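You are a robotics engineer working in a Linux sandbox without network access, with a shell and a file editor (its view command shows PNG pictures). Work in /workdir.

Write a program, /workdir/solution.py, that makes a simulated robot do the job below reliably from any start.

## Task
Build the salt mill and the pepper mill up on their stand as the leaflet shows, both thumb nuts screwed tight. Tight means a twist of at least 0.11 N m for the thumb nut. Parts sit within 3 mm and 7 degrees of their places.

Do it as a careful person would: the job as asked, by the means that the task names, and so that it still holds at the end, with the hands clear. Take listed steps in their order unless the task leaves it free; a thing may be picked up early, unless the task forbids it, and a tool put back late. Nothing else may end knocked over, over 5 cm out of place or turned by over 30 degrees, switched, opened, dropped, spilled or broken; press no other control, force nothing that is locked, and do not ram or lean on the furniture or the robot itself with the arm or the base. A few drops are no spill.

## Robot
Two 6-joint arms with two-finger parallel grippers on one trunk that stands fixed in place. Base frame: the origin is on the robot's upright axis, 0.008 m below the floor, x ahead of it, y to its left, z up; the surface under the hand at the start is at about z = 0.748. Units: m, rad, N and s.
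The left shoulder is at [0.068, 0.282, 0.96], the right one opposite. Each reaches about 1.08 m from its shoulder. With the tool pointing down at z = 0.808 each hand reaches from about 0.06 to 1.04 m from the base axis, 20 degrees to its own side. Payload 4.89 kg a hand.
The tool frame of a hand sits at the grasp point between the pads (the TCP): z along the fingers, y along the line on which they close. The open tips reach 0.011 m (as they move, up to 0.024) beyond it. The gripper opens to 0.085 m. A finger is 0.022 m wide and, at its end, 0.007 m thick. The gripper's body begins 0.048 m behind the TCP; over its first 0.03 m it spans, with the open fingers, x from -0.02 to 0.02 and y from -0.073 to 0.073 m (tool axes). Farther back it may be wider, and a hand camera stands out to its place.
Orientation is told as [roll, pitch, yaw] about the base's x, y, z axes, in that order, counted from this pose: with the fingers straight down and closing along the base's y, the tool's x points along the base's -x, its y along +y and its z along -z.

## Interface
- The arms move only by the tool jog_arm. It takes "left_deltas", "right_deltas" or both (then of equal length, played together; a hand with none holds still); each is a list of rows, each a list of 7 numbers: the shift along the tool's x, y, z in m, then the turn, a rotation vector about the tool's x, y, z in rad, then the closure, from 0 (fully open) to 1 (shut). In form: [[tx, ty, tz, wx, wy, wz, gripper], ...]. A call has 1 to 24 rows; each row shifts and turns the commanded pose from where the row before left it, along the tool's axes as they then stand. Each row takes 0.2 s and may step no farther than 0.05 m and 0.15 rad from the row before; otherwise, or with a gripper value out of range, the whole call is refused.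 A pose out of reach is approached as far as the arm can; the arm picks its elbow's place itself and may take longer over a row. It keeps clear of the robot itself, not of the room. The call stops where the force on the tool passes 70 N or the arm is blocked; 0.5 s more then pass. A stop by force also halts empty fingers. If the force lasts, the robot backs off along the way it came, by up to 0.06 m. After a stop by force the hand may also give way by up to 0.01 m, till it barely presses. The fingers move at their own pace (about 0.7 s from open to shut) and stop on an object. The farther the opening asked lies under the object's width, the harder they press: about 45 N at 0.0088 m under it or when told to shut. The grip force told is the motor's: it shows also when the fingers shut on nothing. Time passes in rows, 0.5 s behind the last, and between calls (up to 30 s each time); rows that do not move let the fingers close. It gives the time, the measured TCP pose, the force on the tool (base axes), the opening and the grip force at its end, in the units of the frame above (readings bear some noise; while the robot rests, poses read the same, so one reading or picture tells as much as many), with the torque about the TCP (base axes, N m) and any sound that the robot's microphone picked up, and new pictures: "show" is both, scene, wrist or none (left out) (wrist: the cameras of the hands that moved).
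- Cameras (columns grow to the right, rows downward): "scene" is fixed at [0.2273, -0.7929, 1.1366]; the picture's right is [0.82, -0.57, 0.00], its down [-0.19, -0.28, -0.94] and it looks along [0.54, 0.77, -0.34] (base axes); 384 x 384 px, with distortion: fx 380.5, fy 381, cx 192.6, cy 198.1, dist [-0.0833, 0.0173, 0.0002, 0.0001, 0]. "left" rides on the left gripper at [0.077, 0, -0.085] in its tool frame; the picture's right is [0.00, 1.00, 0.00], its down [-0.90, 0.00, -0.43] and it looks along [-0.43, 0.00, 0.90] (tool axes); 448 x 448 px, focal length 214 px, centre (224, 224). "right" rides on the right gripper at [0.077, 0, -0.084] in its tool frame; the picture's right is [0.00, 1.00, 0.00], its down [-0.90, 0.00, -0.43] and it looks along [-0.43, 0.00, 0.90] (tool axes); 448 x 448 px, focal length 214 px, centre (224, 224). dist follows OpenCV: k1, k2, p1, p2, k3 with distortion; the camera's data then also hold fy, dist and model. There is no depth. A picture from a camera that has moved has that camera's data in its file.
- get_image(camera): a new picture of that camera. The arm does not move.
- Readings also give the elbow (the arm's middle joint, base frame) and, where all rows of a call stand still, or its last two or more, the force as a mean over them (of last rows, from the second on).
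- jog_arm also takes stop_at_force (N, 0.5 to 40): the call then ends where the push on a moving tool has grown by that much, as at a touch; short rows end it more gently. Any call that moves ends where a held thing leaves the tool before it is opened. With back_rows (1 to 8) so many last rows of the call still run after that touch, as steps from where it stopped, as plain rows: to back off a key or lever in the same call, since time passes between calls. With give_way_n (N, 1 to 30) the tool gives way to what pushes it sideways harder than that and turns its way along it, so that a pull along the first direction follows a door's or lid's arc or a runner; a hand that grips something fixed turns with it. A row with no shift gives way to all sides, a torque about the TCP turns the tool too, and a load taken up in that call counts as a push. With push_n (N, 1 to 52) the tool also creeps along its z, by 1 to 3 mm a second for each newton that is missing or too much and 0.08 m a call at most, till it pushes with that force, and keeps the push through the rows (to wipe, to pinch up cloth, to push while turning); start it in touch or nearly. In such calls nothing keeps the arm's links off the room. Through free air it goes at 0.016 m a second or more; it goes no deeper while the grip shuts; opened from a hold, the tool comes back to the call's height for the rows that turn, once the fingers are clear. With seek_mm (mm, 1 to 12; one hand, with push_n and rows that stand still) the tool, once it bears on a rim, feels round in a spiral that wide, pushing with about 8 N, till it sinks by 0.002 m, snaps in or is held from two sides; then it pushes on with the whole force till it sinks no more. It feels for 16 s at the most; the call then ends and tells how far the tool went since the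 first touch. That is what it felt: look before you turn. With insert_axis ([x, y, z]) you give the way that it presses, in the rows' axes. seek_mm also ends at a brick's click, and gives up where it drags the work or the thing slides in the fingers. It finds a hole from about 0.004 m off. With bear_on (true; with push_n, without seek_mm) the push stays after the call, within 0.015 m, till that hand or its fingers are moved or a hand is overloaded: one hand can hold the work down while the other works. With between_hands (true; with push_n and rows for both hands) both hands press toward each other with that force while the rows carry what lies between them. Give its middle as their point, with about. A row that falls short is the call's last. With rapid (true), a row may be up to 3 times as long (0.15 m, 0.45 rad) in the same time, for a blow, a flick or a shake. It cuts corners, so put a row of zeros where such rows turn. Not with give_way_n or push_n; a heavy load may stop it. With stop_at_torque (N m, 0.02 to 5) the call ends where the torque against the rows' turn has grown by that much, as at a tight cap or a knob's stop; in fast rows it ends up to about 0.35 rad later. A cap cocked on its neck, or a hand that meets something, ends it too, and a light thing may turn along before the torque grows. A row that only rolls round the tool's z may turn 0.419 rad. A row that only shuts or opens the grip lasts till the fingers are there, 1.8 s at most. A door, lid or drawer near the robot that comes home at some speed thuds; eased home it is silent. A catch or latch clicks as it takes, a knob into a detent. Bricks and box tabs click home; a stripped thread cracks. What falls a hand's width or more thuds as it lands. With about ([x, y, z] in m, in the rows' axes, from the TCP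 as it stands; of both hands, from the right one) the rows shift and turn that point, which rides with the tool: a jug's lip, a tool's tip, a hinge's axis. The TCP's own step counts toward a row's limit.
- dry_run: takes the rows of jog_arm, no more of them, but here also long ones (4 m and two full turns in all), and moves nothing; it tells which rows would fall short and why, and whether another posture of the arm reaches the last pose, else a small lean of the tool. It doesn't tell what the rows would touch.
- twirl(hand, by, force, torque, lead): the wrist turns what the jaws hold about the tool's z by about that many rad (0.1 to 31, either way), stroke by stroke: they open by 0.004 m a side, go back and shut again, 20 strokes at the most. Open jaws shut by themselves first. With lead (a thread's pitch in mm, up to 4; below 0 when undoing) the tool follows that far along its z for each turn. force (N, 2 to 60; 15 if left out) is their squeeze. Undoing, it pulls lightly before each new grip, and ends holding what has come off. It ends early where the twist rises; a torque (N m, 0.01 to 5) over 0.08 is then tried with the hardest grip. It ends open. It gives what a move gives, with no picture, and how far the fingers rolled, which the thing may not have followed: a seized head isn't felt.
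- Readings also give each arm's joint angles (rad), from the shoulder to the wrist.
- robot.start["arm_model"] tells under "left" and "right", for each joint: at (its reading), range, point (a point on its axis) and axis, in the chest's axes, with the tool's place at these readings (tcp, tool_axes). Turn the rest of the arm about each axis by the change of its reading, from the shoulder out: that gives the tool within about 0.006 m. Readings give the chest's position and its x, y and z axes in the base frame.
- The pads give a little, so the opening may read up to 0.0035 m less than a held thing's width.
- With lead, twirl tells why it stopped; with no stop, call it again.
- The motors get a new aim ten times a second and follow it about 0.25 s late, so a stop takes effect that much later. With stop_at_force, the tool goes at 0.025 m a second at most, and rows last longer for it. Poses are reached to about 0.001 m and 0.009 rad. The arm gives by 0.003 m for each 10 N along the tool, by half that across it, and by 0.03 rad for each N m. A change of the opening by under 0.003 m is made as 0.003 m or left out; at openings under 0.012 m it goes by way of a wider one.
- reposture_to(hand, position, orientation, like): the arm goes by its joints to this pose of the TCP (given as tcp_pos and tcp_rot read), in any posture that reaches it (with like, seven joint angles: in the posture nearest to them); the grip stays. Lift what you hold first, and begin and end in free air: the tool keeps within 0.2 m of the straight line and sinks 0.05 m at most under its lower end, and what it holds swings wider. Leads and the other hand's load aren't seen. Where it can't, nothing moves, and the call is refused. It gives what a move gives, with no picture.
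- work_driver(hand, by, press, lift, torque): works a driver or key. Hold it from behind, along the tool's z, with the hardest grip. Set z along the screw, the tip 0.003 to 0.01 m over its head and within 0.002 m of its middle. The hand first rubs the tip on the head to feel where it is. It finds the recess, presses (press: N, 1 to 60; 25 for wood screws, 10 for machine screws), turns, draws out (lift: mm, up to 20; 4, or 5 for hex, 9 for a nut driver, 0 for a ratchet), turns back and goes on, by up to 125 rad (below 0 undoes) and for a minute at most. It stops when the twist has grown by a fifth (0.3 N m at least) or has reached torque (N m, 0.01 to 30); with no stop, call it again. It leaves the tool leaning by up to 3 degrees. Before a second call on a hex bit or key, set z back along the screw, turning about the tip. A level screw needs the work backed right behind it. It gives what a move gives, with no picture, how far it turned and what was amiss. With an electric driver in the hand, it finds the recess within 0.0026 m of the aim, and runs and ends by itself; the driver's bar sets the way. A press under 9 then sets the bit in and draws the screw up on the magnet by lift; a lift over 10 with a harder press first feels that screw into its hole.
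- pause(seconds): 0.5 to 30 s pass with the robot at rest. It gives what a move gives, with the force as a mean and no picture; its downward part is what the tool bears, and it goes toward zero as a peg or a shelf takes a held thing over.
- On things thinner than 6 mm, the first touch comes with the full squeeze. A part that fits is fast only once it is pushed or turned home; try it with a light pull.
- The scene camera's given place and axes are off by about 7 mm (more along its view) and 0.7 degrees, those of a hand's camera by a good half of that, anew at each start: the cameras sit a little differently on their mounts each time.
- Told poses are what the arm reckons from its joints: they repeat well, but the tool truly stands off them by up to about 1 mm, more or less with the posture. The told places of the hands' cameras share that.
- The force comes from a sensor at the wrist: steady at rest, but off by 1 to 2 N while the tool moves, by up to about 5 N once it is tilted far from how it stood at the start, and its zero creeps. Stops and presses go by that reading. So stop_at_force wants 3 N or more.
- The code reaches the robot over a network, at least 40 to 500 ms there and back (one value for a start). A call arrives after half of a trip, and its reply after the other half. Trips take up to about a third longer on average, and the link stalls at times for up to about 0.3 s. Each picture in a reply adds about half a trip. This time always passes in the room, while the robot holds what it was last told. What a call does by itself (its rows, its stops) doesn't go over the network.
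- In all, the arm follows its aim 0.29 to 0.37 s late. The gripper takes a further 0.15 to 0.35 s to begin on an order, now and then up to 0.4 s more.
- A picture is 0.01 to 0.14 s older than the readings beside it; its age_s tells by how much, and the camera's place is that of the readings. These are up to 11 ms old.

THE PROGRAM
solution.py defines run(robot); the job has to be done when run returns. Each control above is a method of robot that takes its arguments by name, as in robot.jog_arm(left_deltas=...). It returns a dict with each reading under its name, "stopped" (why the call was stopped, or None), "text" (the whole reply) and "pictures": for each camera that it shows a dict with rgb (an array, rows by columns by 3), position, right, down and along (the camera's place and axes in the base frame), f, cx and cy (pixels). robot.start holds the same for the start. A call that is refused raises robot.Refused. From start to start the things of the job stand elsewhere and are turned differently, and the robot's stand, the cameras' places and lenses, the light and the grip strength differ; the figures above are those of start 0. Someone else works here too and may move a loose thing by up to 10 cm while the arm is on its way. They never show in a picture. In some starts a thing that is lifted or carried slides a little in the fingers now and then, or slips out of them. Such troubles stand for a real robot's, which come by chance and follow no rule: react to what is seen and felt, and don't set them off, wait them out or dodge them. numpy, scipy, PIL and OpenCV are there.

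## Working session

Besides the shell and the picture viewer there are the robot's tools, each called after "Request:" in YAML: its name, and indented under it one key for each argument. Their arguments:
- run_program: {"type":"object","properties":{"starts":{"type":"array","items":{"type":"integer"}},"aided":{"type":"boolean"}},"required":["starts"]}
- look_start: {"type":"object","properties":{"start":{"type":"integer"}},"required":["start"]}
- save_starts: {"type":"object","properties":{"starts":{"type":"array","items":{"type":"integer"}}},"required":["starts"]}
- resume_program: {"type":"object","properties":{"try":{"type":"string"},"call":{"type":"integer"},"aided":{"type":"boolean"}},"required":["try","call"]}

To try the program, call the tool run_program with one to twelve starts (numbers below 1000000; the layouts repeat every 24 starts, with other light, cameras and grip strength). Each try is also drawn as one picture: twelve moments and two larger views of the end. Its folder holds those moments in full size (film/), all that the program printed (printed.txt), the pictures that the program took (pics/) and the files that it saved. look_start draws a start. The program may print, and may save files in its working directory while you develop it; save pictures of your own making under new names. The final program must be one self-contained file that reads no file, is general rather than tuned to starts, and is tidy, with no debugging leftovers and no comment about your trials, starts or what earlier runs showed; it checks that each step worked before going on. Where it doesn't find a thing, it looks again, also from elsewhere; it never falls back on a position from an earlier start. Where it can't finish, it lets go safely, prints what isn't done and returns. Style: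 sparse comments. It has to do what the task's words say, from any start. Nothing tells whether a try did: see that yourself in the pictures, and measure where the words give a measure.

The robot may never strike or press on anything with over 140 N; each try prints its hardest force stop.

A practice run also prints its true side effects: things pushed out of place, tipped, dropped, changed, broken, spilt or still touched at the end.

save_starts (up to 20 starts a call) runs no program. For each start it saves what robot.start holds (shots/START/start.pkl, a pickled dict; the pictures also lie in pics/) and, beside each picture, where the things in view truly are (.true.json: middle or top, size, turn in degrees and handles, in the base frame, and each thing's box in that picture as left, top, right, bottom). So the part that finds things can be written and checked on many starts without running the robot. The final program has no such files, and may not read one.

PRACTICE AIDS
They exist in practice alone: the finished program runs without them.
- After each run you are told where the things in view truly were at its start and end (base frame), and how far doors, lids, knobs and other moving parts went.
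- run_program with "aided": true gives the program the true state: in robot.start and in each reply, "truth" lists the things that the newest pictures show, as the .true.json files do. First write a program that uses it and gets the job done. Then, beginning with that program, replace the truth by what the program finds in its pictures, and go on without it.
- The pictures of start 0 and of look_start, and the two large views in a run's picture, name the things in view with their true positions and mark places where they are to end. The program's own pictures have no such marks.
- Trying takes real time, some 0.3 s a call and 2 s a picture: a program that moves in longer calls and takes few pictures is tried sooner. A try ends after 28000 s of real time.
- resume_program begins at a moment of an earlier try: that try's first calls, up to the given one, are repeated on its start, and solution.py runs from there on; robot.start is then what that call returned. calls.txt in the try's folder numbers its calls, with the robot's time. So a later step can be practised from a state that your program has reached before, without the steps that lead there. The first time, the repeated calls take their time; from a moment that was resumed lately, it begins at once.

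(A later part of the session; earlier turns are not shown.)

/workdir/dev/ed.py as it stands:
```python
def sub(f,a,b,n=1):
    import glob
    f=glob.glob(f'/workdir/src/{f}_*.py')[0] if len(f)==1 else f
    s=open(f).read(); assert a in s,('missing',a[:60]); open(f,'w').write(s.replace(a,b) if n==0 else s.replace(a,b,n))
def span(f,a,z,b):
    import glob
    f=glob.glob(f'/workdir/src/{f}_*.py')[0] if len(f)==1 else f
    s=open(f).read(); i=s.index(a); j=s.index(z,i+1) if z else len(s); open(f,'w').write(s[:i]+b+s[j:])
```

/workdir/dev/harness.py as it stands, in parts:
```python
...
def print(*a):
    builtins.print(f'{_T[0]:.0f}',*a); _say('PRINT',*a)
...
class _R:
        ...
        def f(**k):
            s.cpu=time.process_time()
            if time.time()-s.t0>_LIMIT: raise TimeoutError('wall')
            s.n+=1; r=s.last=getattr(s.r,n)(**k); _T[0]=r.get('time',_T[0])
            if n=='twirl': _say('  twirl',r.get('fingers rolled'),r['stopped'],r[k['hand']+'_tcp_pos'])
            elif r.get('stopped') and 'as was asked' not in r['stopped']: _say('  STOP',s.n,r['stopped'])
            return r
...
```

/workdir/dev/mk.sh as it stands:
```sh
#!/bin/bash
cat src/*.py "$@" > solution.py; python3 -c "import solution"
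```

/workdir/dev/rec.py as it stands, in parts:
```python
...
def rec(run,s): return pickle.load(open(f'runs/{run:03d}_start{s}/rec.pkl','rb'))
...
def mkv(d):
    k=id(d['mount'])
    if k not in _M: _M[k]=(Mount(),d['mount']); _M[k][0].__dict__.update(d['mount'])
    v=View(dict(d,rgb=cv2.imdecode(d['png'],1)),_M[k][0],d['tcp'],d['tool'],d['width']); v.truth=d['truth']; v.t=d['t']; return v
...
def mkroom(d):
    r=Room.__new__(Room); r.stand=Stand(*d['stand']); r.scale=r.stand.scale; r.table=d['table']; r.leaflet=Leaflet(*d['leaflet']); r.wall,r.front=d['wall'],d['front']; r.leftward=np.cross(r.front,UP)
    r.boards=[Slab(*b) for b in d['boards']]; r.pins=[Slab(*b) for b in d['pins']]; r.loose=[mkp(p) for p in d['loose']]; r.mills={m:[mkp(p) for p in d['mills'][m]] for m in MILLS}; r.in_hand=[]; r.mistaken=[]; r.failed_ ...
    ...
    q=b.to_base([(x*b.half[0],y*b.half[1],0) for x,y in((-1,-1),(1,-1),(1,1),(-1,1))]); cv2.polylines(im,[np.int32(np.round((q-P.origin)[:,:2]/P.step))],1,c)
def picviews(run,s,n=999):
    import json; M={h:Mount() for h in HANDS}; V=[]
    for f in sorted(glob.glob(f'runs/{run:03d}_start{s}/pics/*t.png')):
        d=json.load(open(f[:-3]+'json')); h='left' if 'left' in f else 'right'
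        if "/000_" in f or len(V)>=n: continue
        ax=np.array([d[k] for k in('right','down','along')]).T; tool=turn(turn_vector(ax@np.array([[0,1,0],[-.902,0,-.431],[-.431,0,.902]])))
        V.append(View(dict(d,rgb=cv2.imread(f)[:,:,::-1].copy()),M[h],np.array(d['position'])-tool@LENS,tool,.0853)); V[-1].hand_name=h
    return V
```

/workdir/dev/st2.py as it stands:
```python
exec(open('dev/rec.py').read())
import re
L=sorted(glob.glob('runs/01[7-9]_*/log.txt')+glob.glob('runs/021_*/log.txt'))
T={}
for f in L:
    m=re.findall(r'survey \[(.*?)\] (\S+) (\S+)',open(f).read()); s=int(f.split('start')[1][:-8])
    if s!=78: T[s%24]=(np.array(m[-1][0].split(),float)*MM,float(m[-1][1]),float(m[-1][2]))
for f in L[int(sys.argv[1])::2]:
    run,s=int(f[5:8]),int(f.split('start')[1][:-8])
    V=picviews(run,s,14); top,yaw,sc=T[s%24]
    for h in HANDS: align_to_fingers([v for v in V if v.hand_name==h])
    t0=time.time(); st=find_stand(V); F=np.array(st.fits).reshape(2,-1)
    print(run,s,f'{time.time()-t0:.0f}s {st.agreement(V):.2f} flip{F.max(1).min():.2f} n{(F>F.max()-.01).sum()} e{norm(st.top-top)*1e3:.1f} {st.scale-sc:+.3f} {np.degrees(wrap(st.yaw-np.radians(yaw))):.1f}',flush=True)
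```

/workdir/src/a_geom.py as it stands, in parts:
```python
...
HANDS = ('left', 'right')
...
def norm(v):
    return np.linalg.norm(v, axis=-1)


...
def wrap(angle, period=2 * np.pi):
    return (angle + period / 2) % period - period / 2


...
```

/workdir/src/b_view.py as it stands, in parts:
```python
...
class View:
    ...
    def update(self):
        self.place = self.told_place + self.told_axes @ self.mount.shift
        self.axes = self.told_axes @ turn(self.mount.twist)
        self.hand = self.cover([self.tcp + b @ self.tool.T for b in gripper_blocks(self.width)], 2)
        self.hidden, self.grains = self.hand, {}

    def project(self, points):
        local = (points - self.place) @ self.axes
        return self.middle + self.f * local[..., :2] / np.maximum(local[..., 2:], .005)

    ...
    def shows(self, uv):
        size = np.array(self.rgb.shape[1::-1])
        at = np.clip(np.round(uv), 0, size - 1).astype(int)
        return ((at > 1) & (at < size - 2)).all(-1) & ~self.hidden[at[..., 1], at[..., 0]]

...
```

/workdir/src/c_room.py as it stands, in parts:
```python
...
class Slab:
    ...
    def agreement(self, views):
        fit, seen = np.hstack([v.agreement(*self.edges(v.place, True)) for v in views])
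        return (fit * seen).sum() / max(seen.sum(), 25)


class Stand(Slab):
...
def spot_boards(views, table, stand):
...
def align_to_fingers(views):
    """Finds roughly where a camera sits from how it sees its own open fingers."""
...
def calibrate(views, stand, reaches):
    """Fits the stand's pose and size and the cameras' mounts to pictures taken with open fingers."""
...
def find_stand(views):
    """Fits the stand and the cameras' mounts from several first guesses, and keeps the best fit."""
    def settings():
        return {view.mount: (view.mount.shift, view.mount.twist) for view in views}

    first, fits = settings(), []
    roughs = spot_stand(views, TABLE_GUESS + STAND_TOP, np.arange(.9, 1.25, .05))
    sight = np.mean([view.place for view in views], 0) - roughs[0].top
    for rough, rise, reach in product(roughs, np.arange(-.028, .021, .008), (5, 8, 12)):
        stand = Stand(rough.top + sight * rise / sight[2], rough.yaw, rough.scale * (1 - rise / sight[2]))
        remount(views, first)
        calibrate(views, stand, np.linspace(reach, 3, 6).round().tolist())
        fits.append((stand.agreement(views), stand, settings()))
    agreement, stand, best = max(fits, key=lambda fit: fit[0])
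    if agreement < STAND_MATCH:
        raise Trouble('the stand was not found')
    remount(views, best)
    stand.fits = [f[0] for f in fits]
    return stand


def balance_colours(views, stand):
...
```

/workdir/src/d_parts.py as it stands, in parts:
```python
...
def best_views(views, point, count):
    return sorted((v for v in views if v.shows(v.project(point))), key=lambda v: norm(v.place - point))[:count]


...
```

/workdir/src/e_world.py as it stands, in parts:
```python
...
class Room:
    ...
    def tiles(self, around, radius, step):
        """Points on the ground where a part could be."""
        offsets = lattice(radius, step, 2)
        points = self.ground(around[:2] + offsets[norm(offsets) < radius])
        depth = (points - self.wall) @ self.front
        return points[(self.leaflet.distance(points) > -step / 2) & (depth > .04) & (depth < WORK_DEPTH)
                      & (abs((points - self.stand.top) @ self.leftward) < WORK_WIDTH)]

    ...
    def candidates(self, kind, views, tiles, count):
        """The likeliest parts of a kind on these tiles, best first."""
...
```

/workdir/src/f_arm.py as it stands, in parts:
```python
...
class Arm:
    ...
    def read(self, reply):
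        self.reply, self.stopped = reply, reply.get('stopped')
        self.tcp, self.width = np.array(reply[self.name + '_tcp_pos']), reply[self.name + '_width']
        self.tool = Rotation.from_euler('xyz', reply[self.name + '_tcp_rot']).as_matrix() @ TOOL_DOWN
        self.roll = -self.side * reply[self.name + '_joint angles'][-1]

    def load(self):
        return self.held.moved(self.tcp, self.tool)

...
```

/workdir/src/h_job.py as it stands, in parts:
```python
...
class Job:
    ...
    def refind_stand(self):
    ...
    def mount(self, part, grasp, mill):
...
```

```bash
cd /workdir && export OMP_NUM_THREADS=1 && PYTHONPATH=dev python3 - <<'E'
from ed import *
sub('c',"np.arange(-.028, .021, .008), (5, 8, 12))","(-.024, -.014, -.004, .006, .016), (6, 12))")
sub('c',"    stand.fits = [f[0] for f in fits]\n","")
s=open('dev/st2.py').read()
s=s[:s.index("    t0=time")]+'''    t0=time.time(); st=find_stand(V); r=Room(V,st); B=spot_boards(V,r.table,st)
    print(s%24,run,s,f'{time.time()-t0:.0f}s {st.agreement(V):.2f} e{norm(st.top-top)*1e3:.1f} lf',(r.leaflet.top[:2]*1e3).round(),f'{r.leaflet.agreement(V):.2f} w',(r.wall[:2]*100).round(),f'{np.degrees(np.arctan2(-r.front[1],-r.front[0])):.0f}',len(B),flush=True)
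'''
s=s.replace("runs/01[7-9]_*","runs/01[89]_*")
open('dev/st2.py','w').write(s)
E
(timeout 570 python3 dev/st2.py 0 > /tmp/a.txt 2>&1 &  timeout 570 python3 dev/st2.py 1 > /tmp/b.txt 2>&1; wait); cat /tmp/a.txt /tmp/b.txt | sort -n
```

```text
0 19 48 17s 0.86 e1.2 lf [947. -71.] 0.70 w [105.  70.] 7 2
1 19 49 18s 0.88 e0.6 lf [812. -31.] 0.79 w [110.  72.] -4 2
2 19 50 18s 0.82 e0.7 lf [ 932. -161.] 0.85 w [153.  33.] -27 2
3 19 51 18s 0.85 e0.7 lf [942.  16.] 0.87 w [97. 79.] 13 2
3 21 75 17s 0.84 e1.0 lf [941.  15.] 0.86 w [98. 79.] 13 2
4 18 28 17s 0.79 e1.3 lf [882. -69.] 0.83 w [124.  58.] -11 2
4 21 76 17s 0.82 e0.8 lf [883. -68.] 0.82 w [124.  57.] -11 2
5 19 53 18s 0.83 e1.5 lf [835.  -3.] 0.82 w [111.  68.] -4 2
6 18 30 17s 0.89 e1.3 lf [832. -46.] 0.84 w [101.  74.] 3 2
6 21 78 16s 0.86 e0.9 lf [833. -46.] 0.80 w [101.  74.] 3 2
7 18 31 18s 0.79 e0.3 lf [952. -18.] 0.83 w [94. 83.] 19 2
7 21 79 17s 0.80 e0.4 lf [951. -18.] 0.85 w [93. 83.] 21 2
8 18 32 18s 0.87 e1.7 lf [857. -18.] 0.85 w [98. 74.] 6 2
8 21 80 16s 0.84 e1.4 lf [857. -17.] 0.83 w [98. 74.] 6 2
9 18 33 18s 0.79 e1.3 lf [992.  57.] 0.86 w [99. 87.] 19 2
9 21 81 17s 0.82 e1.8 lf [993.  57.] 0.82 w [101.  86.] 17 2
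10 18 34 17s 0.82 e1.7 lf [842. -89.] 0.84 w [115.  67.] -7 2
10 21 82 17s 0.77 e1.6 lf [844. -92.] 0.84 w [115.  67.] -7 2
11 19 59 18s 0.84 e1.1 lf [908. -67.] 0.89 w [125.  59.] -11 2
12 18 36 17s 0.85 e0.9 lf [911. -56.] 0.80 w [117.  64.] -4 2
12 21 84 17s 0.82 e0.3 lf [911. -56.] 0.79 w [117.  64.] -4 2
13 19 61 17s 0.85 e0.2 lf [844. 282.] 0.81 w [ 90. 101.] 11 2
14 18 38 18s 0.85 e0.6 lf [885. -56.] 0.84 w [115.  72.] -4 2
14 21 86 17s 0.80 e0.8 lf [885. -56.] 0.81 w [115.  71.] -4 2
15 19 63 17s 0.77 e1.4 lf [826. 102.] 0.80 w [99. 82.] 4 2
15 21 87 17s 0.81 e0.7 lf [827. 101.] 0.80 w [99. 82.] 4 2
16 21 88 17s 0.76 e0.3 lf [900. -57.] 0.84 w [127.  63.] -13 2
17 18 41 18s 0.82 e1.2 lf [827. -84.] 0.84 w [108.  63.] -3 2
17 19 65 17s 0.86 e0.4 lf [828. -84.] 0.85 w [108.  63.] -3 2
18 19 66 17s 0.86 e1.2 lf [885. -49.] 0.85 w [97. 76.] 9 2
18 21 90 17s 0.81 e0.7 lf [886. -49.] 0.82 w [95. 77.] 10 2
19 18 43 18s 0.86 e0.9 lf [954. -39.] 0.87 w [122.  65.] -4 2
20 18 44 18s 0.87 e0.5 lf [820. -37.] 0.78 w [99. 70.] 3 2
21 19 69 17s 0.86 e0.2 lf [864. 105.] 0.76 w [106.  85.] 1 2
22 19 70 17s 0.81 e0.6 lf [929. -90.] 0.86 w [131.  56.] -14 2
23 18 47 18s 0.83 e1.4 lf [948.  40.] 0.83 w [92. 89.] 21 2
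```

```bash
cd /workdir && export OMP_NUM_THREADS=1 && cat > /tmp/t.py <<'E'
exec(open('dev/rec.py').read())
# refind_stand logic on recorded views, with the stand displaced
R=rec(21,84); d=[r for r in R if r[0]=='fit'][0][4]; V=[mkv(x) for x in [r for r in R if r[0]=='candidates'][0][2]]
room=mkroom(d); true=room.stand.top.copy(),room.stand.yaw; balance_colours(V,room.stand); print({tuple(v.mount.grey.round(2)) for v in V})
V=best_views(V,room.stand.top,4)
class J(Job):
    def __init__(s): s.room=room
    def scan(s,*a): return V
for off in (0,.008,.05):
    room.stand=Stand(true[0]+[off,-off,0],true[1]+off*3,room.scale); J().refind_stand(); print((room.stand.top-true[0])*1e3,np.degrees(wrap(room.stand.yaw-true[1])))
E
python3 /tmp/t.py; timeout 200 python3 dev/mock2.py 21:78 | uniq | head; dev/mk.sh dev/harness.py
```

```text
{(np.float32(4.18), np.float32(-0.15), np.float32(-0.07)), (np.float32(4.14), np.float32(-0.07), np.float32(-0.04))}
[0.21 0.08 0.  ] -0.00304985596074341
[0.21 0.08 0.  ] -0.00304985596074341
[0.21 0.08 0.  ] -0.00304985596074341
21:78 23 724 31 side0.73 gui37R-0.2 hea18R0.2
```

Request:
run_program:
  starts: [72,73,74,77,83,85,89,91,92,93,94,95]

```text
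start 72: the program ran to its end; ended at 1299 s after 501 calls; force stops 0; side effects: none; picture: runs/022_start72/film.png
truly, at the start (base frame, m): slate mill stand middle [0.753, -0.1, 0.762], turned -88.0 degrees; white burr shaft middle [0.789, 0.155, 0.831], turned -78.0 degrees; white burr ring middle [0.785, -0.321, 0.77], turned 92.0 degrees; coil spring middle [0.748, 0.267, 0.771], turned 138.0 degrees; red bush middle [0.499, -0.07, 0.753], turned 81.0 degrees; pale mill body middle [0.87, -0.059, 0.792], turned -5.0 degrees; black shaft guide middle [0.556, 0.181, 0.755], turned -23.0 degrees; pale mill head middle [0.678, -0.426, 0.775], turned -158.0 degrees; grey burr shaft middle [0.886, -0.329, 0.831], turned -87.0 degrees; grey burr ring middle [0.705, 0.134, 0.77], turned -78.0 degrees; coil spring middle [0.633, -0.061, 0.759], turned 87.0 degrees; red bush middle [0.476, -0.355, 0.753], turned -67.0 degrees; dark mill body middle [0.882, -0.134, 0.792], turned 178.0 degrees; black shaft guide middle [0.726, -0.359, 0.768], turned 116.0 degrees; dark mill head middle [0.705, 0.056, 0.778], turned -133.0 degrees; thumb nut middle [0.864, 0.303, 0.757], turned -147.0 degrees
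truly, at the end (base frame, m): slate mill stand middle [0.753, -0.1, 0.762], turned -88.0 degrees; white burr ring middle [0.751, -0.048, 0.777], turned 93.0 degrees; pale mill body middle [0.751, -0.047, 0.816], turned 15.0 degrees; pale mill head middle [0.751, -0.048, 0.878], turned -119.0 degrees; dark mill body middle [0.754, -0.152, 0.816], turned 179.0 degrees; dark mill head middle [0.754, -0.152, 0.878], turned -143.0 degrees; thumb nut middle [0.754, -0.152, 0.905], turned 1.0 degrees; thumb nut middle [0.751, -0.047, 0.905], turned 106.0 degrees
280 pepper ring: the ring slipped out of the fingers
317 pepper ring: the ring slipped out of the fingers
1299 Both mills are built and their nuts are tight.

start 73: the program ran to its end; ended at 1113 s after 434 calls; force stops 0; side effects: none; picture: runs/022_start73/film.png
truly, at the start (base frame, m): slate mill stand middle [0.608, 0.017, 0.755], turned -92.0 degrees; white burr shaft middle [0.752, 0.271, 0.823], turned -92.0 degrees; white burr ring middle [0.621, -0.229, 0.764], turned -93.0 degrees; coil spring middle [0.53, 0.358, 0.753], turned 76.0 degrees; red bush middle [0.621, 0.195, 0.759], turned 23.0 degrees; pale mill body middle [0.503, 0.279, 0.786], turned -4.0 degrees; black shaft guide middle [0.838, 0.291, 0.749], turned 110.0 degrees; pale mill head middle [0.49, -0.182, 0.766], turned 64.0 degrees; grey burr shaft middle [0.705, -0.235, 0.823], turned -93.0 degrees; grey burr ring middle [0.679, 0.264, 0.764], turned 147.0 degrees; coil spring middle [0.691, -0.103, 0.747], turned -6.0 degrees; red bush middle [0.734, -0.117, 0.747], turned 81.0 degrees; dark mill body middle [0.697, -0.356, 0.797], turned 162.0 degrees; black shaft guide middle [0.555, -0.233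, 0.761], turned 79.0 degrees; dark mill head middle [0.718, 0.186, 0.771], turned 57.0 degrees; thumb nut middle [0.783, 0.199, 0.763], turned 64.0 degrees
truly, at the end (base frame, m): slate mill stand middle [0.608, 0.017, 0.755], turned -92.0 degrees; pale mill body middle [0.61, 0.068, 0.808], turned -18.0 degrees; pale mill head middle [0.61, 0.068, 0.87], turned 76.0 degrees; dark mill body middle [0.604, -0.035, 0.808], turned -165.0 degrees; dark mill head middle [0.605, -0.035, 0.87], turned 46.0 degrees; thumb nut middle [0.606, -0.035, 0.896], turned -115.0 degrees; thumb nut middle [0.61, 0.068, 0.896], turned -130.0 degrees; right mill board middle [0.625, -0.241, 0.752], turned -93.0 degrees
1113 Both mills are built and their nuts are tight.

start 74: the program ran to its end; ended at 1351 s after 490 calls; force stops 0; side effects: none; picture: runs/022_start74/film.png
truly, at the start (base frame, m): slate mill stand middle [0.745, -0.127, 0.757], turned -102.0 degrees; white burr shaft middle [0.932, 0.111, 0.824], turned -105.0 degrees; white burr ring middle [0.708, -0.373, 0.765], turned -69.0 degrees; coil spring middle [0.678, -0.05, 0.754], turned -22.0 degrees; red bush middle [0.674, 0.162, 0.749], turned -157.0 degrees; pale mill body middle [0.938, 0.168, 0.798], turned -84.0 degrees; black shaft guide middle [0.769, 0.303, 0.751], turned 111.0 degrees; pale mill head middle [0.731, -0.523, 0.767], turned -72.0 degrees; grey burr shaft middle [0.777, -0.388, 0.824], turned -105.0 degrees; grey burr ring middle [0.791, 0.107, 0.765], turned 80.0 degrees; coil spring middle [0.852, -0.246, 0.754], turned -140.0 degrees; red bush middle [0.622, -0.438, 0.761], turned -87.0 degrees; dark mill body middle [0.657, -0.251, 0.798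], turned 98.0 degrees; black shaft guide middle [0.803, -0.504, 0.753], turned -34.0 degrees; dark mill head middle [0.88, -0.093, 0.761], turned 113.0 degrees; thumb nut middle [0.948, 0.056, 0.764], turned -117.0 degrees
truly, at the end (base frame, m): slate mill stand middle [0.745, -0.127, 0.757], turned -102.0 degrees; pale mill body middle [0.755, -0.077, 0.809], turned -99.0 degrees; pale mill head middle [0.756, -0.077, 0.87], turned -30.0 degrees; grey burr shaft middle [0.735, -0.177, 0.831], turned -108.0 degrees; grey burr ring middle [0.735, -0.176, 0.772], turned 112.0 degrees; dark mill body middle [0.735, -0.177, 0.809], turned 40.0 degrees; dark mill head middle [0.735, -0.176, 0.87], turned 117.0 degrees; thumb nut middle [0.756, -0.077, 0.896], turned -117.0 degrees; thumb nut middle [0.735, -0.177, 0.896], turned 71.0 degrees
844 salt nut: the nut is not where it was seen
1351 Both mills are built and their nuts are tight.

start 77: the program ran to its end; ended at 1330 s after 543 calls; force stops 0; side effects: none; picture: runs/022_start77/film.png
truly, at the start (base frame, m): slate mill stand middle [0.693, -0.02, 0.759], turned -101.0 degrees; white burr shaft middle [0.758, 0.198, 0.825], turned -95.0 degrees; white burr ring middle [0.586, -0.25, 0.767], turned -167.0 degrees; coil spring middle [0.559, -0.009, 0.757], turned 5.0 degrees; red bush middle [0.475, -0.048, 0.751], turned -116.0 degrees; pale mill body middle [0.637, 0.141, 0.8], turned -106.0 degrees; black shaft guide middle [0.842, 0.256, 0.753], turned 11.0 degrees; pale mill head middle [0.774, -0.432, 0.763], turned 92.0 degrees; grey burr shaft middle [0.714, -0.268, 0.825], turned -96.0 degrees; grey burr ring middle [0.677, 0.203, 0.767], turned -95.0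 degrees; coil spring middle [0.687, -0.432, 0.757], turned 122.0 degrees; red bush middle [0.461, -0.327, 0.751], turned 100.0 degrees; dark mill body middle [0.588, -0.343, 0.8], turned 6.0 degrees; black shaft guide middle [0.722, -0.159, 0.76], turned -19.0 degrees; dark mill head middle [0.561, 0.272, 0.771], turned 161.0 degrees; thumb nut middle [0.78, 0.348, 0.755], turned -108.0 degrees
truly, at the end (base frame, m): slate mill stand middle [0.693, -0.02, 0.759], turned -101.0 degrees; white burr ring middle [0.703, 0.029, 0.774], turned 180.0 degrees; pale mill body middle [0.703, 0.029, 0.81], turned -139.0 degrees; pale mill head middle [0.703, 0.029, 0.87], turned 121.0 degrees; grey burr ring middle [0.683, -0.069, 0.774], turned -48.0 degrees; dark mill body middle [0.684, -0.07, 0.81], turned 21.0 degrees; dark mill head middle [0.684, -0.07, 0.87], turned 133.0 degrees; thumb nut middle [0.683, -0.069, 0.895], turned -27.0 degrees; thumb nut middle [0.703, 0.029, 0.895], turned -7.0 degrees; right mill board middle [0.636, -0.27, 0.756], turned -96.0 degrees
308 salt spring: the spring slipped out of the fingers
1330 Both mills are built and their nuts are tight.

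start 83: the program ran to its end; ended at 1539 s after 574 calls; force stops 0; side effects: none; picture: runs/022_start83/film.png
truly, at the start (base frame, m): slate mill stand middle [0.705, -0.056, 0.756], turned -108.0 degrees; white burr shaft middle [0.855, 0.155, 0.826], turned -102.0 degrees; white burr ring middle [0.66, -0.284, 0.765], turned -102.0 degrees; coil spring middle [0.797, 0.112, 0.766], turned 16.0 degrees; red bush middle [0.906, 0.106, 0.748], turned 84.0 degrees; pale mill body middle [0.985, 0.188, 0.766], turned 73.0 degrees; black shaft guide middle [0.682, 0.33, 0.757], turned -49.0 degrees; pale mill head middle [0.602, -0.227, 0.772], turned 91.0 degrees; grey burr shaft middle [0.746, -0.304, 0.826], turned -102.0 degrees; grey burr ring middle [0.813, 0.232, 0.765], turned -9.0 degrees; coil spring middle [0.844, -0.069, 0.753], turned -146.0 degrees; red bush middle [0.619, -0.446, 0.748], turned 102.0 degrees; dark mill body middle [0.467, -0.236, 0.766], turned -108.0 degrees; black shaft guide middle [0.717, -0.404, 0.762], turned 44.0 degrees; dark mill head middle [0.922, 0.304, 0.76], turned 72.0 degrees; thumb nut middle [0.599, 0.006, 0.751], turned -170.0 degrees
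truly, at the end (base frame, m): slate mill stand middle [0.705, -0.056, 0.756], turned -108.0 degrees; pale mill body middle [0.722, -0.005, 0.811], turned 15.0 degrees; pale mill head middle [0.722, -0.005, 0.874], turned 105.0 degrees; grey burr shaft middle [0.688, -0.106, 0.834], turned -114.0 degrees; dark mill body middle [0.689, -0.106, 0.811], turned -118.0 degrees; dark mill head middle [0.688, -0.107, 0.874], turned 45.0 degrees; thumb nut middle [0.721, -0.005, 0.902], turned 85.0 degrees; thumb nut middle [0.688, -0.106, 0.902], turned -61.0 degrees
370 pepper spring: the spring is not where it was seen
1539 Both mills are built and their nuts are tight.

start 85: the program ran to its end; ended at 1139 s after 488 calls; force stops 0; side effects: none; picture: runs/022_start85/film.png
truly, at the start (base frame, m): slate mill stand middle [0.648, 0.226, 0.762], turned -85.0 degrees; white burr shaft middle [0.675, 0.527, 0.831], turned -76.0 degrees; white burr ring middle [0.72, 0.036, 0.771], turned -90.0 degrees; coil spring middle [0.757, 0.574, 0.76], turned -159.0 degrees; red bush middle [0.475, 0.175, 0.754], turned -101.0 degrees; pale mill body middle [0.615, 0.607, 0.805], turned 47.0 degrees; black shaft guide middle [0.443, 0.526, 0.756], turned 37.0 degrees; pale mill head middle [0.794, 0.14, 0.773], turned 53.0 degrees; grey burr shaft middle [0.786, 0.018, 0.831], turned -79.0 degrees; grey burr ring middle [0.592, 0.504, 0.771], turned -76.0 degrees; coil spring middle [0.558, -0.045, 0.76], turned -114.0 degrees; red bush middle [0.782, 0.371, 0.754], turned -37.0 degrees; dark mill body middle [0.874, -0.136, 0.773], turned -137.0 degrees; black shaft guide middle [0.753, -0.065, 0.768], turned -36.0 degrees; dark mill head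 middle [0.513, 0.255, 0.766], turned -32.0 degrees; thumb nut middle [0.702, 0.425, 0.77], turned 88.0 degrees
truly, at the end (base frame, m): slate mill stand middle [0.648, 0.226, 0.762], turned -85.0 degrees; pale mill body middle [0.644, 0.279, 0.816], turned 18.0 degrees; pale mill head middle [0.644, 0.279, 0.879], turned 99.0 degrees; dark mill body middle [0.652, 0.175, 0.816], turned 108.0 degrees; dark mill head middle [0.652, 0.175, 0.879], turned -45.0 degrees; thumb nut middle [0.653, 0.174, 0.906], turned -175.0 degrees; thumb nut middle [0.644, 0.279, 0.906], turned -128.0 degrees; left mill board middle [0.594, 0.517, 0.759], turned -76.0 degrees
226 salt ring: the ring slipped out of the fingers
720 salt head: the head slipped out of the fingers
1139 Both mills are built and their nuts are tight.

start 89: the program ran to its end; ended at 1152 s after 436 calls; force stops 0; side effects: none; picture: runs/022_start89/film.png
truly, at the start (base frame, m): slate mill stand middle [0.674, -0.078, 0.763], turned 153.0 degrees; white burr shaft middle [0.727, 0.142, 0.829], turned -90.0 degrees; white burr ring middle [0.61, -0.332, 0.771], turned 121.0 degrees; coil spring middle [0.793, 0.113, 0.76], turned -64.0 degrees; red bush middle [0.54, 0.302, 0.755], turned -91.0 degrees; pale mill body middle [0.743, 0.322, 0.773], turned -4.0 degrees; black shaft guide middle [0.572, 0.228, 0.769], turned 82.0 degrees; pale mill head middle [0.58, -0.228, 0.778], turned -132.0 degrees; grey burr shaft middle [0.721, -0.331, 0.829], turned -92.0 degrees; grey burr ring middle [0.664, 0.107, 0.771], turned -60.0 degrees; coil spring middle [0.676, -0.474, 0.76], turned 37.0 degrees; red bush middle [0.766, -0.484, 0.755], turned -80.0 degrees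; dark mill body middle [0.696, -0.26, 0.804], turned -77.0 degrees; black shaft guide middle [0.526, -0.378, 0.769], turned -172.0 degrees; dark mill head middle [0.509, 0.204, 0.767], turned -178.0 degrees; thumb nut middle [0.508, -0.075, 0.759], turned -83.0 degrees
truly, at the end (base frame, m): slate mill stand middle [0.674, -0.078, 0.763], turned 153.0 degrees; white burr shaft middle [0.719, -0.101, 0.836], turned -125.0 degrees; white burr ring middle [0.718, -0.101, 0.778], turned -89.0 degrees; coil spring middle [0.719, -0.102, 0.798], turned -171.0 degrees; red bush middle [0.72, -0.102, 0.814], turned 157.0 degrees; pale mill body middle [0.719, -0.101, 0.815], turned 166.0 degrees; pale mill head middle [0.72, -0.102, 0.875], turned -117.0 degrees; grey burr shaft middle [0.629, -0.055, 0.836], turned -34.0 degrees; grey burr ring middle [0.629, -0.055, 0.778], turned -73.0 degrees; coil spring middle [0.629, -0.055, 0.798], turned 68.0 degrees; red bush middle [0.63, -0.054, 0.814], turned -117.0 degrees; dark mill body middle [0.63, -0.054, 0.815], turned -60.0 degrees; black shaft guide middle [0.63, -0.055, 0.859], turned -141.0 degrees; dark mill head middle [0.63, -0.055, 0.875], turned 153.0 degrees; thumb nut middle [0.719, -0.101, 0.901], turned -51.0 degrees; thumb nut middle [0.629, -0.055, 0.901], turned 119.0 degrees
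1152 Both mills are built and their nuts are tight.

start 91: the program ran to its end; ended at 1766 s after 678 calls; force stops 0; side effects: none; picture: runs/022_start91/film.png
truly, at the start (base frame, m): slate mill stand middle [0.768, -0.06, 0.752], turned -95.0 degrees; white burr shaft middle [0.856, 0.185, 0.825], turned -99.0 degrees; white burr ring middle [0.709, -0.277, 0.761], turned 6.0 degrees; coil spring middle [0.672, 0.216, 0.762], turned 174.0 degrees; red bush middle [0.667, 0.104, 0.756], turned 74.0 degrees; pale mill body middle [0.869, 0.305, 0.797], turned -102.0 degrees; black shaft guide middle [0.802, 0.108, 0.758], turned -138.0 degrees; pale mill head middle [0.728, -0.469, 0.756], turned 109.0 degrees; grey burr shaft middle [0.834, -0.305, 0.825], turned -95.0 degrees; grey burr ring middle [0.77, 0.221, 0.761], turned 97.0 degrees; red bush middle [0.802, -0.458, 0.746], turned 174.0 degrees; dark mill body middle [0.803, -0.248, 0.797], turned 85.0 degrees; black shaft guide middle [0.601, -0.355, 0.748], turned 68.0 degrees; dark mill head middle [0.651, 0.002, 0.756], turned -80.0 degrees; thumb nut middle [0.768, 0.279, 0.76], turned 67.0 degrees; thumb nut middle [0.88, -0.424, 0.747], turned 94.0 degrees
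truly, at the end (base frame, m): slate mill stand middle [0.768, -0.06, 0.752], turned -95.0 degrees; pale mill body middle [0.772, -0.005, 0.809], turned -131.0 degrees; pale mill head middle [0.772, -0.005, 0.875], turned 139.0 degrees; dark mill body middle [0.764, -0.115, 0.809], turned 93.0 degrees; dark mill head middle [0.764, -0.115, 0.875], turned -94.0 degrees; thumb nut middle [0.764, -0.115, 0.903], turned -103.0 degrees; thumb nut middle [0.772, -0.005, 0.903], turned -10.0 degrees
239 pepper shaft: the shaft hangs too low in the fingers
991 pepper body: the body slipped out of the fingers
1766 Both mills are built and their nuts are tight.

start 92: the program ran to its end; ended at 1123 s after 554 calls; force stops 0; side effects: none; picture: runs/022_start92/film.png
truly, at the start (base frame, m): slate mill stand middle [0.636, -0.057, 0.761], turned -80.0 degrees; white burr shaft middle [0.699, 0.199, 0.833], turned -90.0 degrees; white burr ring middle [0.658, -0.286, 0.77], turned -92.0 degrees; coil spring middle [0.76, -0.079, 0.759], turned -109.0 degrees; red bush middle [0.507, -0.029, 0.753], turned 71.0 degrees; pale mill body middle [0.544, 0.185, 0.806], turned 70.0 degrees; black shaft guide middle [0.478, 0.311, 0.762], turned 142.0 degrees; pale mill head middle [0.484, -0.386, 0.766], turned -57.0 degrees; grey burr shaft middle [0.76, -0.293, 0.833], turned -86.0 degrees; grey burr ring middle [0.628, 0.229, 0.77], turned 97.0 degrees; coil spring middle [0.712, -0.233, 0.771], turned -164.0 degrees; red bush middle [0.627, -0.227, 0.766], turned -25.0 degrees; dark mill body middle [0.593, -0.367, 0.806], turned 178.0 degrees; black shaft guide middle [0.479, -0.301, 0.755], turned 167.0 degrees; dark mill head middle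 [0.46, 0.235, 0.771], turned 143.0 degrees; thumb nut middle [0.774, 0.328, 0.757], turned -162.0 degrees
truly, at the end (base frame, m): slate mill stand middle [0.636, -0.057, 0.761], turned -80.0 degrees; white burr shaft middle [0.626, -0.003, 0.84], turned -80.0 degrees; coil spring middle [0.645, -0.111, 0.8], turned -36.0 degrees; red bush middle [0.645, -0.111, 0.817], turned 97.0 degrees; pale mill body middle [0.628, -0.004, 0.817], turned 70.0 degrees; black shaft guide middle [0.478, 0.311, 0.762], turned 142.0 degrees; pale mill head middle [0.484, -0.386, 0.766], turned -57.0 degrees; grey burr shaft middle [0.645, -0.111, 0.84], turned -80.0 degrees; grey burr ring middle [0.645, -0.112, 0.778], turned 60.0 degrees; dark mill body middle [0.546, 0.006, 0.787], turned -113.0 degrees; black shaft guide middle [0.479, -0.301, 0.755], turned 167.0 degrees; dark mill head middle [0.46, 0.235, 0.771], turned 143.0 degrees; thumb nut middle [0.774, 0.328, 0.757], turned -162.0 degrees; thumb nut middle [0.7, -0.465, 0.757], turned -80.0 degrees; left mill board middle [0.615, 0.209, 0.758], turned -90.0 degrees
602 pepper body: the body did not go on
660 pepper body: the body slipped out of the fingers
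814 pepper body: the fallen body was not found
967 pepper body: a body was not found
1118 pepper body: a body was not found
1118 Trouble: the body of the pepper mill could not be fitted
1123 Not done: pepper body, salt guide, pepper guide, salt head, pepper head, salt nut, pepper nut

start 93: the program ran to its end; ended at 1392 s after 491 calls; force stops 0; side effects: none; picture: runs/022_start93/film.png
truly, at the start (base frame, m): slate mill stand middle [0.684, 0.076, 0.749], turned -88.0 degrees; white burr shaft middle [0.758, 0.336, 0.816], turned -89.0 degrees; white burr ring middle [0.69, -0.132, 0.757], turned 172.0 degrees; coil spring middle [0.806, 0.324, 0.746], turned 93.0 degrees; red bush middle [0.792, 0.472, 0.744], turned -1.0 degrees; pale mill body middle [0.864, 0.394, 0.759], turned 90.0 degrees; black shaft guide middle [0.534, 0.397, 0.743], turned 175.0 degrees; pale mill head middle [0.618, -0.206, 0.764], turned 159.0 degrees; grey burr shaft middle [0.76, -0.167, 0.816], turned -90.0 degrees; grey burr ring middle [0.666, 0.359, 0.757], turned 13.0 degrees; coil spring middle [0.774, 0.212, 0.746], turned 14.0 degrees; red bush middle [0.552, 0.129, 0.741], turned 29.0 degrees; dark mill body middle [0.793, 0.015, 0.779], turned 121.0 degrees; black shaft guide middle [0.52, 0.066, 0.743], turned 37.0 degrees; dark mill head middle [0.695, 0.242, 0.764], turned -178.0 degrees; thumb nut middle [0.837, 0.456, 0.745], turned 38.0 degrees
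truly, at the end (base frame, m): slate mill stand middle [0.684, 0.076, 0.749], turned -88.0 degrees; pale mill body middle [0.682, 0.127, 0.801], turned -75.0 degrees; pale mill head middle [0.682, 0.127, 0.862], turned -170.0 degrees; grey burr ring middle [0.687, 0.026, 0.764], turned 92.0 degrees; dark mill body middle [0.686, 0.025, 0.801], turned 123.0 degrees; dark mill head middle [0.686, 0.026, 0.862], turned -160.0 degrees; thumb nut middle [0.686, 0.025, 0.888], turned 77.0 degrees; thumb nut middle [0.682, 0.127, 0.888], turned 33.0 degrees
1392 Both mills are built and their nuts are tight.

start 94: the program ran to its end; ended at 1125 s after 409 calls; force stops 0; side effects: none; picture: runs/022_start94/film.png
truly, at the start (base frame, m): slate mill stand middle [0.794, -0.051, 0.757], turned 147.0 degrees; white burr shaft middle [0.889, 0.144, 0.825], turned -105.0 degrees; white burr ring middle [0.71, -0.277, 0.765], turned -31.0 degrees; coil spring middle [0.756, 0.204, 0.766], turned 143.0 degrees; red bush middle [0.863, 0.345, 0.749], turned 71.0 degrees; pale mill body middle [0.984, 0.28, 0.787], turned 118.0 degrees; black shaft guide middle [0.739, 0.274, 0.763], turned -72.0 degrees; pale mill head middle [0.664, -0.45, 0.761], turned 105.0 degrees; grey burr shaft middle [0.768, -0.32, 0.825], turned -105.0 degrees; grey burr ring middle [0.824, 0.179, 0.765], turned 77.0 degrees; coil spring middle [0.713, -0.168, 0.754], turned -76.0 degrees; red bush middle [0.544, -0.016, 0.749], turned -112.0 degrees; dark mill body middle [0.814, -0.445, 0.787], turned 144.0 degrees; black shaft guide middle [0.557, -0.355, 0.763], turned 43.0 degrees; dark mill head middle [0.677, 0.295, 0.761], turned 172.0 degrees; thumb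 nut middle [0.905, 0.299, 0.753], turned -15.0 degrees
truly, at the end (base frame, m): slate mill stand middle [0.794, -0.051, 0.757], turned 147.0 degrees; pale mill body middle [0.838, -0.079, 0.81], turned 164.0 degrees; pale mill head middle [0.838, -0.079, 0.872], turned 135.0 degrees; dark mill body middle [0.752, -0.023, 0.81], turned 177.0 degrees; dark mill head middle [0.751, -0.023, 0.872], turned 138.0 degrees; thumb nut middle [0.751, -0.022, 0.898], turned -139.0 degrees; thumb nut middle [0.838, -0.079, 0.898], turned -31.0 degrees
1125 Both mills are built and their nuts are tight.

start 95: the program ran to its end; ended at 1310 s after 497 calls; force stops 0; side effects: none; picture: runs/022_start95/film.png
truly, at the start (base frame, m): slate mill stand middle [0.793, 0.057, 0.744], turned 98.0 degrees; white burr shaft middle [0.764, 0.316, 0.81], turned -70.0 degrees; white burr ring middle [0.842, -0.189, 0.752], turned -73.0 degrees; coil spring middle [0.736, 0.233, 0.753], turned -47.0 degrees; red bush middle [0.674, 0.053, 0.736], turned -62.0 degrees; pale mill body middle [0.776, 0.383, 0.785], turned -126.0 degrees; black shaft guide middle [0.654, 0.192, 0.75], turned -68.0 degrees; pale mill head middle [0.876, -0.29, 0.759], turned 73.0 degrees; grey burr shaft middle [0.921, -0.167, 0.81], turned -73.0 degrees; grey burr ring middle [0.693, 0.341, 0.752], turned -106.0 degrees; coil spring middle [0.662, 0.013, 0.741], turned 164.0 degrees; red bush middle [0.728, -0.08, 0.736], turned -56.0 degrees; dark mill body middle [1.028, -0.302, 0.754], turned -127.0 degrees; black shaft guide middle [0.758, -0.215, 0.75], turned 136.0 degrees; dark mill head middle [0.563, 0.386, 0.755], turned 154.0 degrees; thumb nut middle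 [0.864, 0.385, 0.74], turned 178.0 degrees
truly, at the end (base frame, m): slate mill stand middle [0.793, 0.057, 0.744], turned 98.0 degrees; white burr ring middle [0.801, 0.007, 0.759], turned -57.0 degrees; pale mill body middle [0.801, 0.007, 0.795], turned -157.0 degrees; pale mill head middle [0.8, 0.007, 0.855], turned 89.0 degrees; grey burr ring middle [0.787, 0.106, 0.759], turned -121.0 degrees; dark mill body middle [0.787, 0.107, 0.795], turned 30.0 degrees; dark mill head middle [0.787, 0.106, 0.855], turned 119.0 degrees; thumb nut middle [0.787, 0.106, 0.88], turned -29.0 degrees; thumb nut middle [0.8, 0.007, 0.88], turned -134.0 degrees
331 salt spring: the spring is not where it was seen
1310 Both mills are built and their nuts are tight.
```

```bash
cd /workdir && awk '$1>=470 && $1<=830' runs/022_start92/log.txt | cut -c1-200 | head -90
```

```text
471   hold body[627.1  -3.5 993.9] tilt0 r0.88 b0.21  slide0.0 st0.85
485     touch 8.2 [ 0.8 -0.7  0.2]
485   seated [ 0.8 -0.7  0.2] [-2.4, 1.0, 0.4]
489   after body[627.1  -2.9 817.3] tilt0 r0.75 b0.27 
489 FIT body pepper call 229
497   examine 2 body[ 593.4 -366.7  806. ] tilt0 r1.14 b-0.44 
497   pick right lean 0 tilt 0.0 merit 1.42 held [ 0. -0. 53.]
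508   gripped w -1.4
511   hold body[ 646.1 -110.1  994. ] tilt0 r1.14 b-0.44  slide0.0 st0.87
525     touch 14.9 [-1.  -1.1  6.9]
533     touch 14.8 [1.1 0.5 6.8]
538     touch 14.7 [-0.6 -0.6  6.7]
544     touch 14.8 [-1.   0.9  6.8]
549     touch 14.6 [ 0.2 -1.1  6.6]
555     touch 14.7 [1.9 0.7 6.7]
560     touch 14.7 [-1.7 -1.6  6.7]
568     touch 14.5 [0.4 1.5 6.5]
574     touch 14.6 [-0.2 -1.6  6.6]
580     touch 14.6 [ 1.4 -0.6  6.6]
585     touch 14.6 [-1.6  0.   6.6]
591     touch 14.6 [-1.5  1.9  6.6]
596     touch 14.6 [ 0.8 -1.7  6.6]
602 PRINT pepper body: the body did not go on
602   put_down
609     touch 10.3 [-150.9  -13.3  -17.6]
628   stand [636.9 -56.3 769.3] 279.99355053119973
628 FIT body pepper call 314
636   examine 2 body[476.7 -16.2 793.4] tilt0 r1.08 b-0.75 
640   examine 3 body[476.5 -16.3 793.4] tilt0 r1.00 b-0.73 
640   pick left lean 0 tilt 0.0 merit 1.17 held [ 0.  0. 53.]
659   gripped w 0.1
660   STOP 328 stopped in row 4 (left hand): the held thing left the tool; the commanded pose is now the measured one
660 PRINT pepper body: the body slipped out of the fingers
663 FIT body pepper call 330
674   cand body 3 [((534, 131), 0.23), ((547, -63), 0.17), ((596, -44), 0.16), ((582, 20), 0.14)]
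736   cand body 16 [((780, -225), 0.2), ((582, 19), 0.14), ((552, -60), 0.12), ((698, -200), 0.11)]
800   cand body 33 [((780, -224), 0.19), ((702, 312), 0.16), ((823, 199), 0.14), ((551, -56), 0.12)]
814   on_mill None
814 PRINT pepper body: the fallen body was not found
814 FIT body pepper call 406
827   cand body 3 [((695, 99), 0.28), ((759, -63), 0.21), ((710, -196), 0.18), ((594, -44), 0.17)]
```

View /workdir/runs/022_start92/film.png

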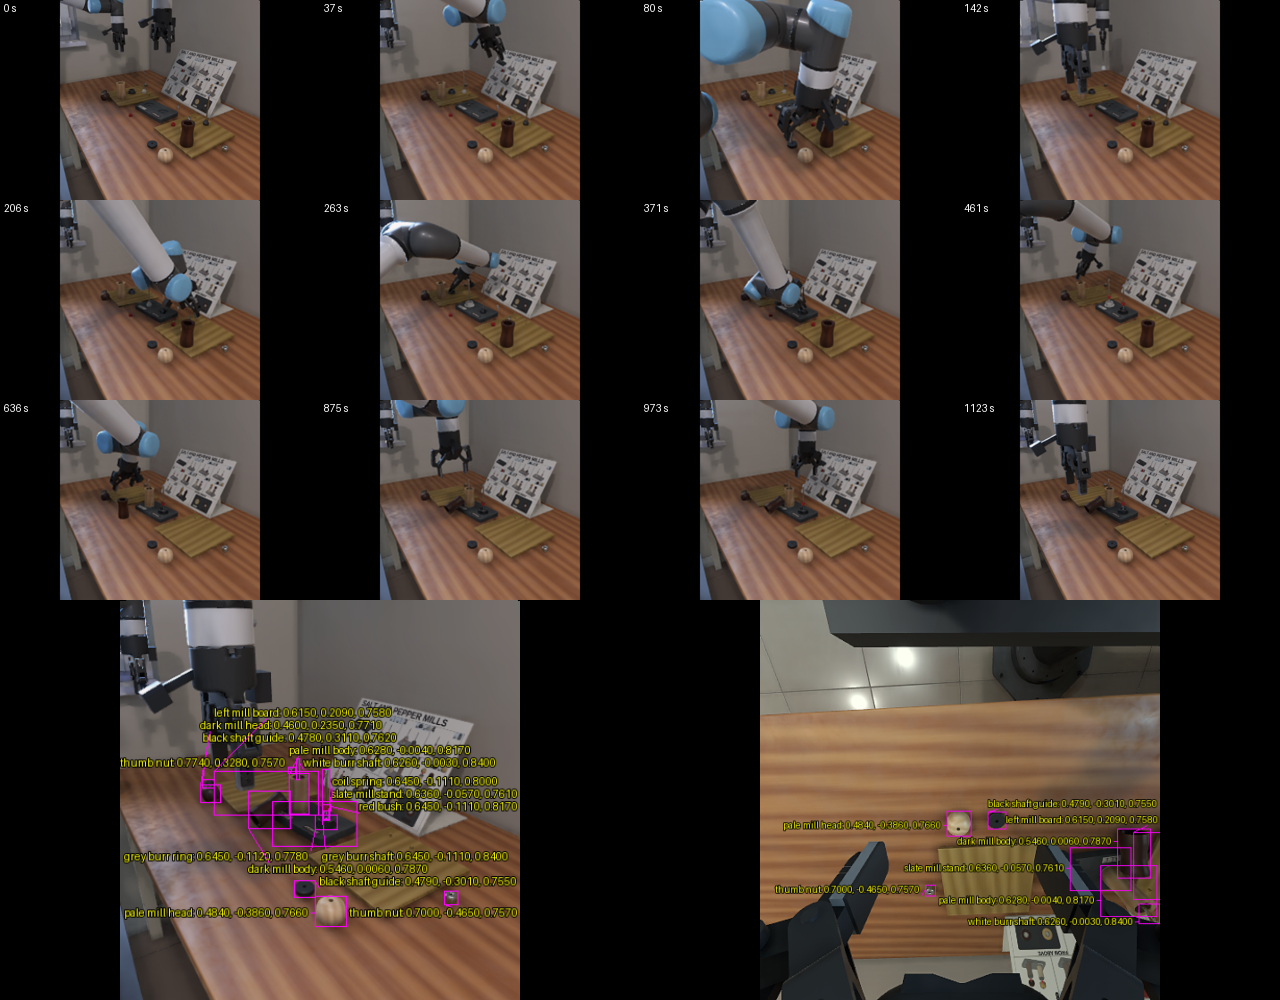

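```bash
cd /workdir && export OMP_NUM_THREADS=1 && cp -r src bak/src022 && cat > dev/ln1.py <<'E'
exec(open('dev/rec.py').read())
def d(p): return (tuple(int(x) for x in p.middle*1e3),int(np.degrees(np.arccos(p.axis[2]))),round(float(p.rating),2))
if not os.path.exists('data/lean.pk'):
    R=rec(22,92); C=[r for r in R if r[0]=='candidates' and r[1]=='body']; pickle.dump(C[:3],open('data/lean.pk','wb')); del R
C=pickle.load(open('data/lean.pk','rb'))
for c in C:
    V=[mkv(x) for x in c[2]]; room=mkroom(c[4]); t0=time.time(); print(len(V),[d(p) for p in room.candidates('body',V,c[3],4)],round(time.time()-t0,1))
    if c is C[0]: t0=time.time(); print(len(V),[d(p) for p in room.candidates('shaft',V,c[3],4)],round(time.time()-t0,1))
del V,C
V=picviews(21,78,26)
for h in HANDS: align_to_fingers([v for v in V[:14] if v.hand_name==h])
st=find_stand(V[:14]); calibrate(V,st,(4,3,2,2)); balance_colours(V,st); room=Room(V,st); room.boards=spot_boards(V,room.table,st)
M={v.hand_name:v.mount for v in V}; del V
W=picviews(21,78,last=16)
for v in W: v.mount=M[v.hand_name]; v.update()
W=[v for v in W if v.shows(v.project(st.top))]
t0=time.time(); P=room.candidates('shaft',W,room.tiles(st.top,.25,.04),4); print(len(W),[d(p) for p in P],round(time.time()-t0,1),'true 722 61 773, 629 -131 773')
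E
sed -i 's/^def picviews(run,s,n=999):/def picviews(run,s,n=999,last=0):/; s/pics\/\*t.png.)):/pics\/*t.png'"'"'))[-last:]:/' dev/rec.py; python3 dev/ln1.py
```

```text
21 [((593, -366, 806), 0, 1.15), ((544, 185, 806), 0, 0.97), ((732, -130, 772), 89, 0.19), ((625, -277, 785), 89, 0.18)] 2.9
21 [((761, -292, 833), 0, 0.93), ((699, 199, 833), 0, 0.78), ((708, 334, 755), 93, 0.64), ((592, -95, 842), 0, 0.12)] 2.6
3 [((534, 131, 780), 83, 0.23), ((547, -63, 772), 89, 0.17), ((596, -44, 815), 0, 0.16), ((582, 20, 815), 0, 0.14)] 0.8
16 [((780, -225, 785), 89, 0.2), ((582, 19, 815), 0, 0.14), ((552, -60, 772), 90, 0.12), ((698, -200, 785), 90, 0.11)] 2.2
7 [((751, 183, 768), 93, 0.49), ((656, 57, 844), 0, 0.44), ((657, -54, 844), 0, 0.27), ((637, 104, 757), 92, -0.16)] 1.6 true 722 61 773, 629 -131 773
```

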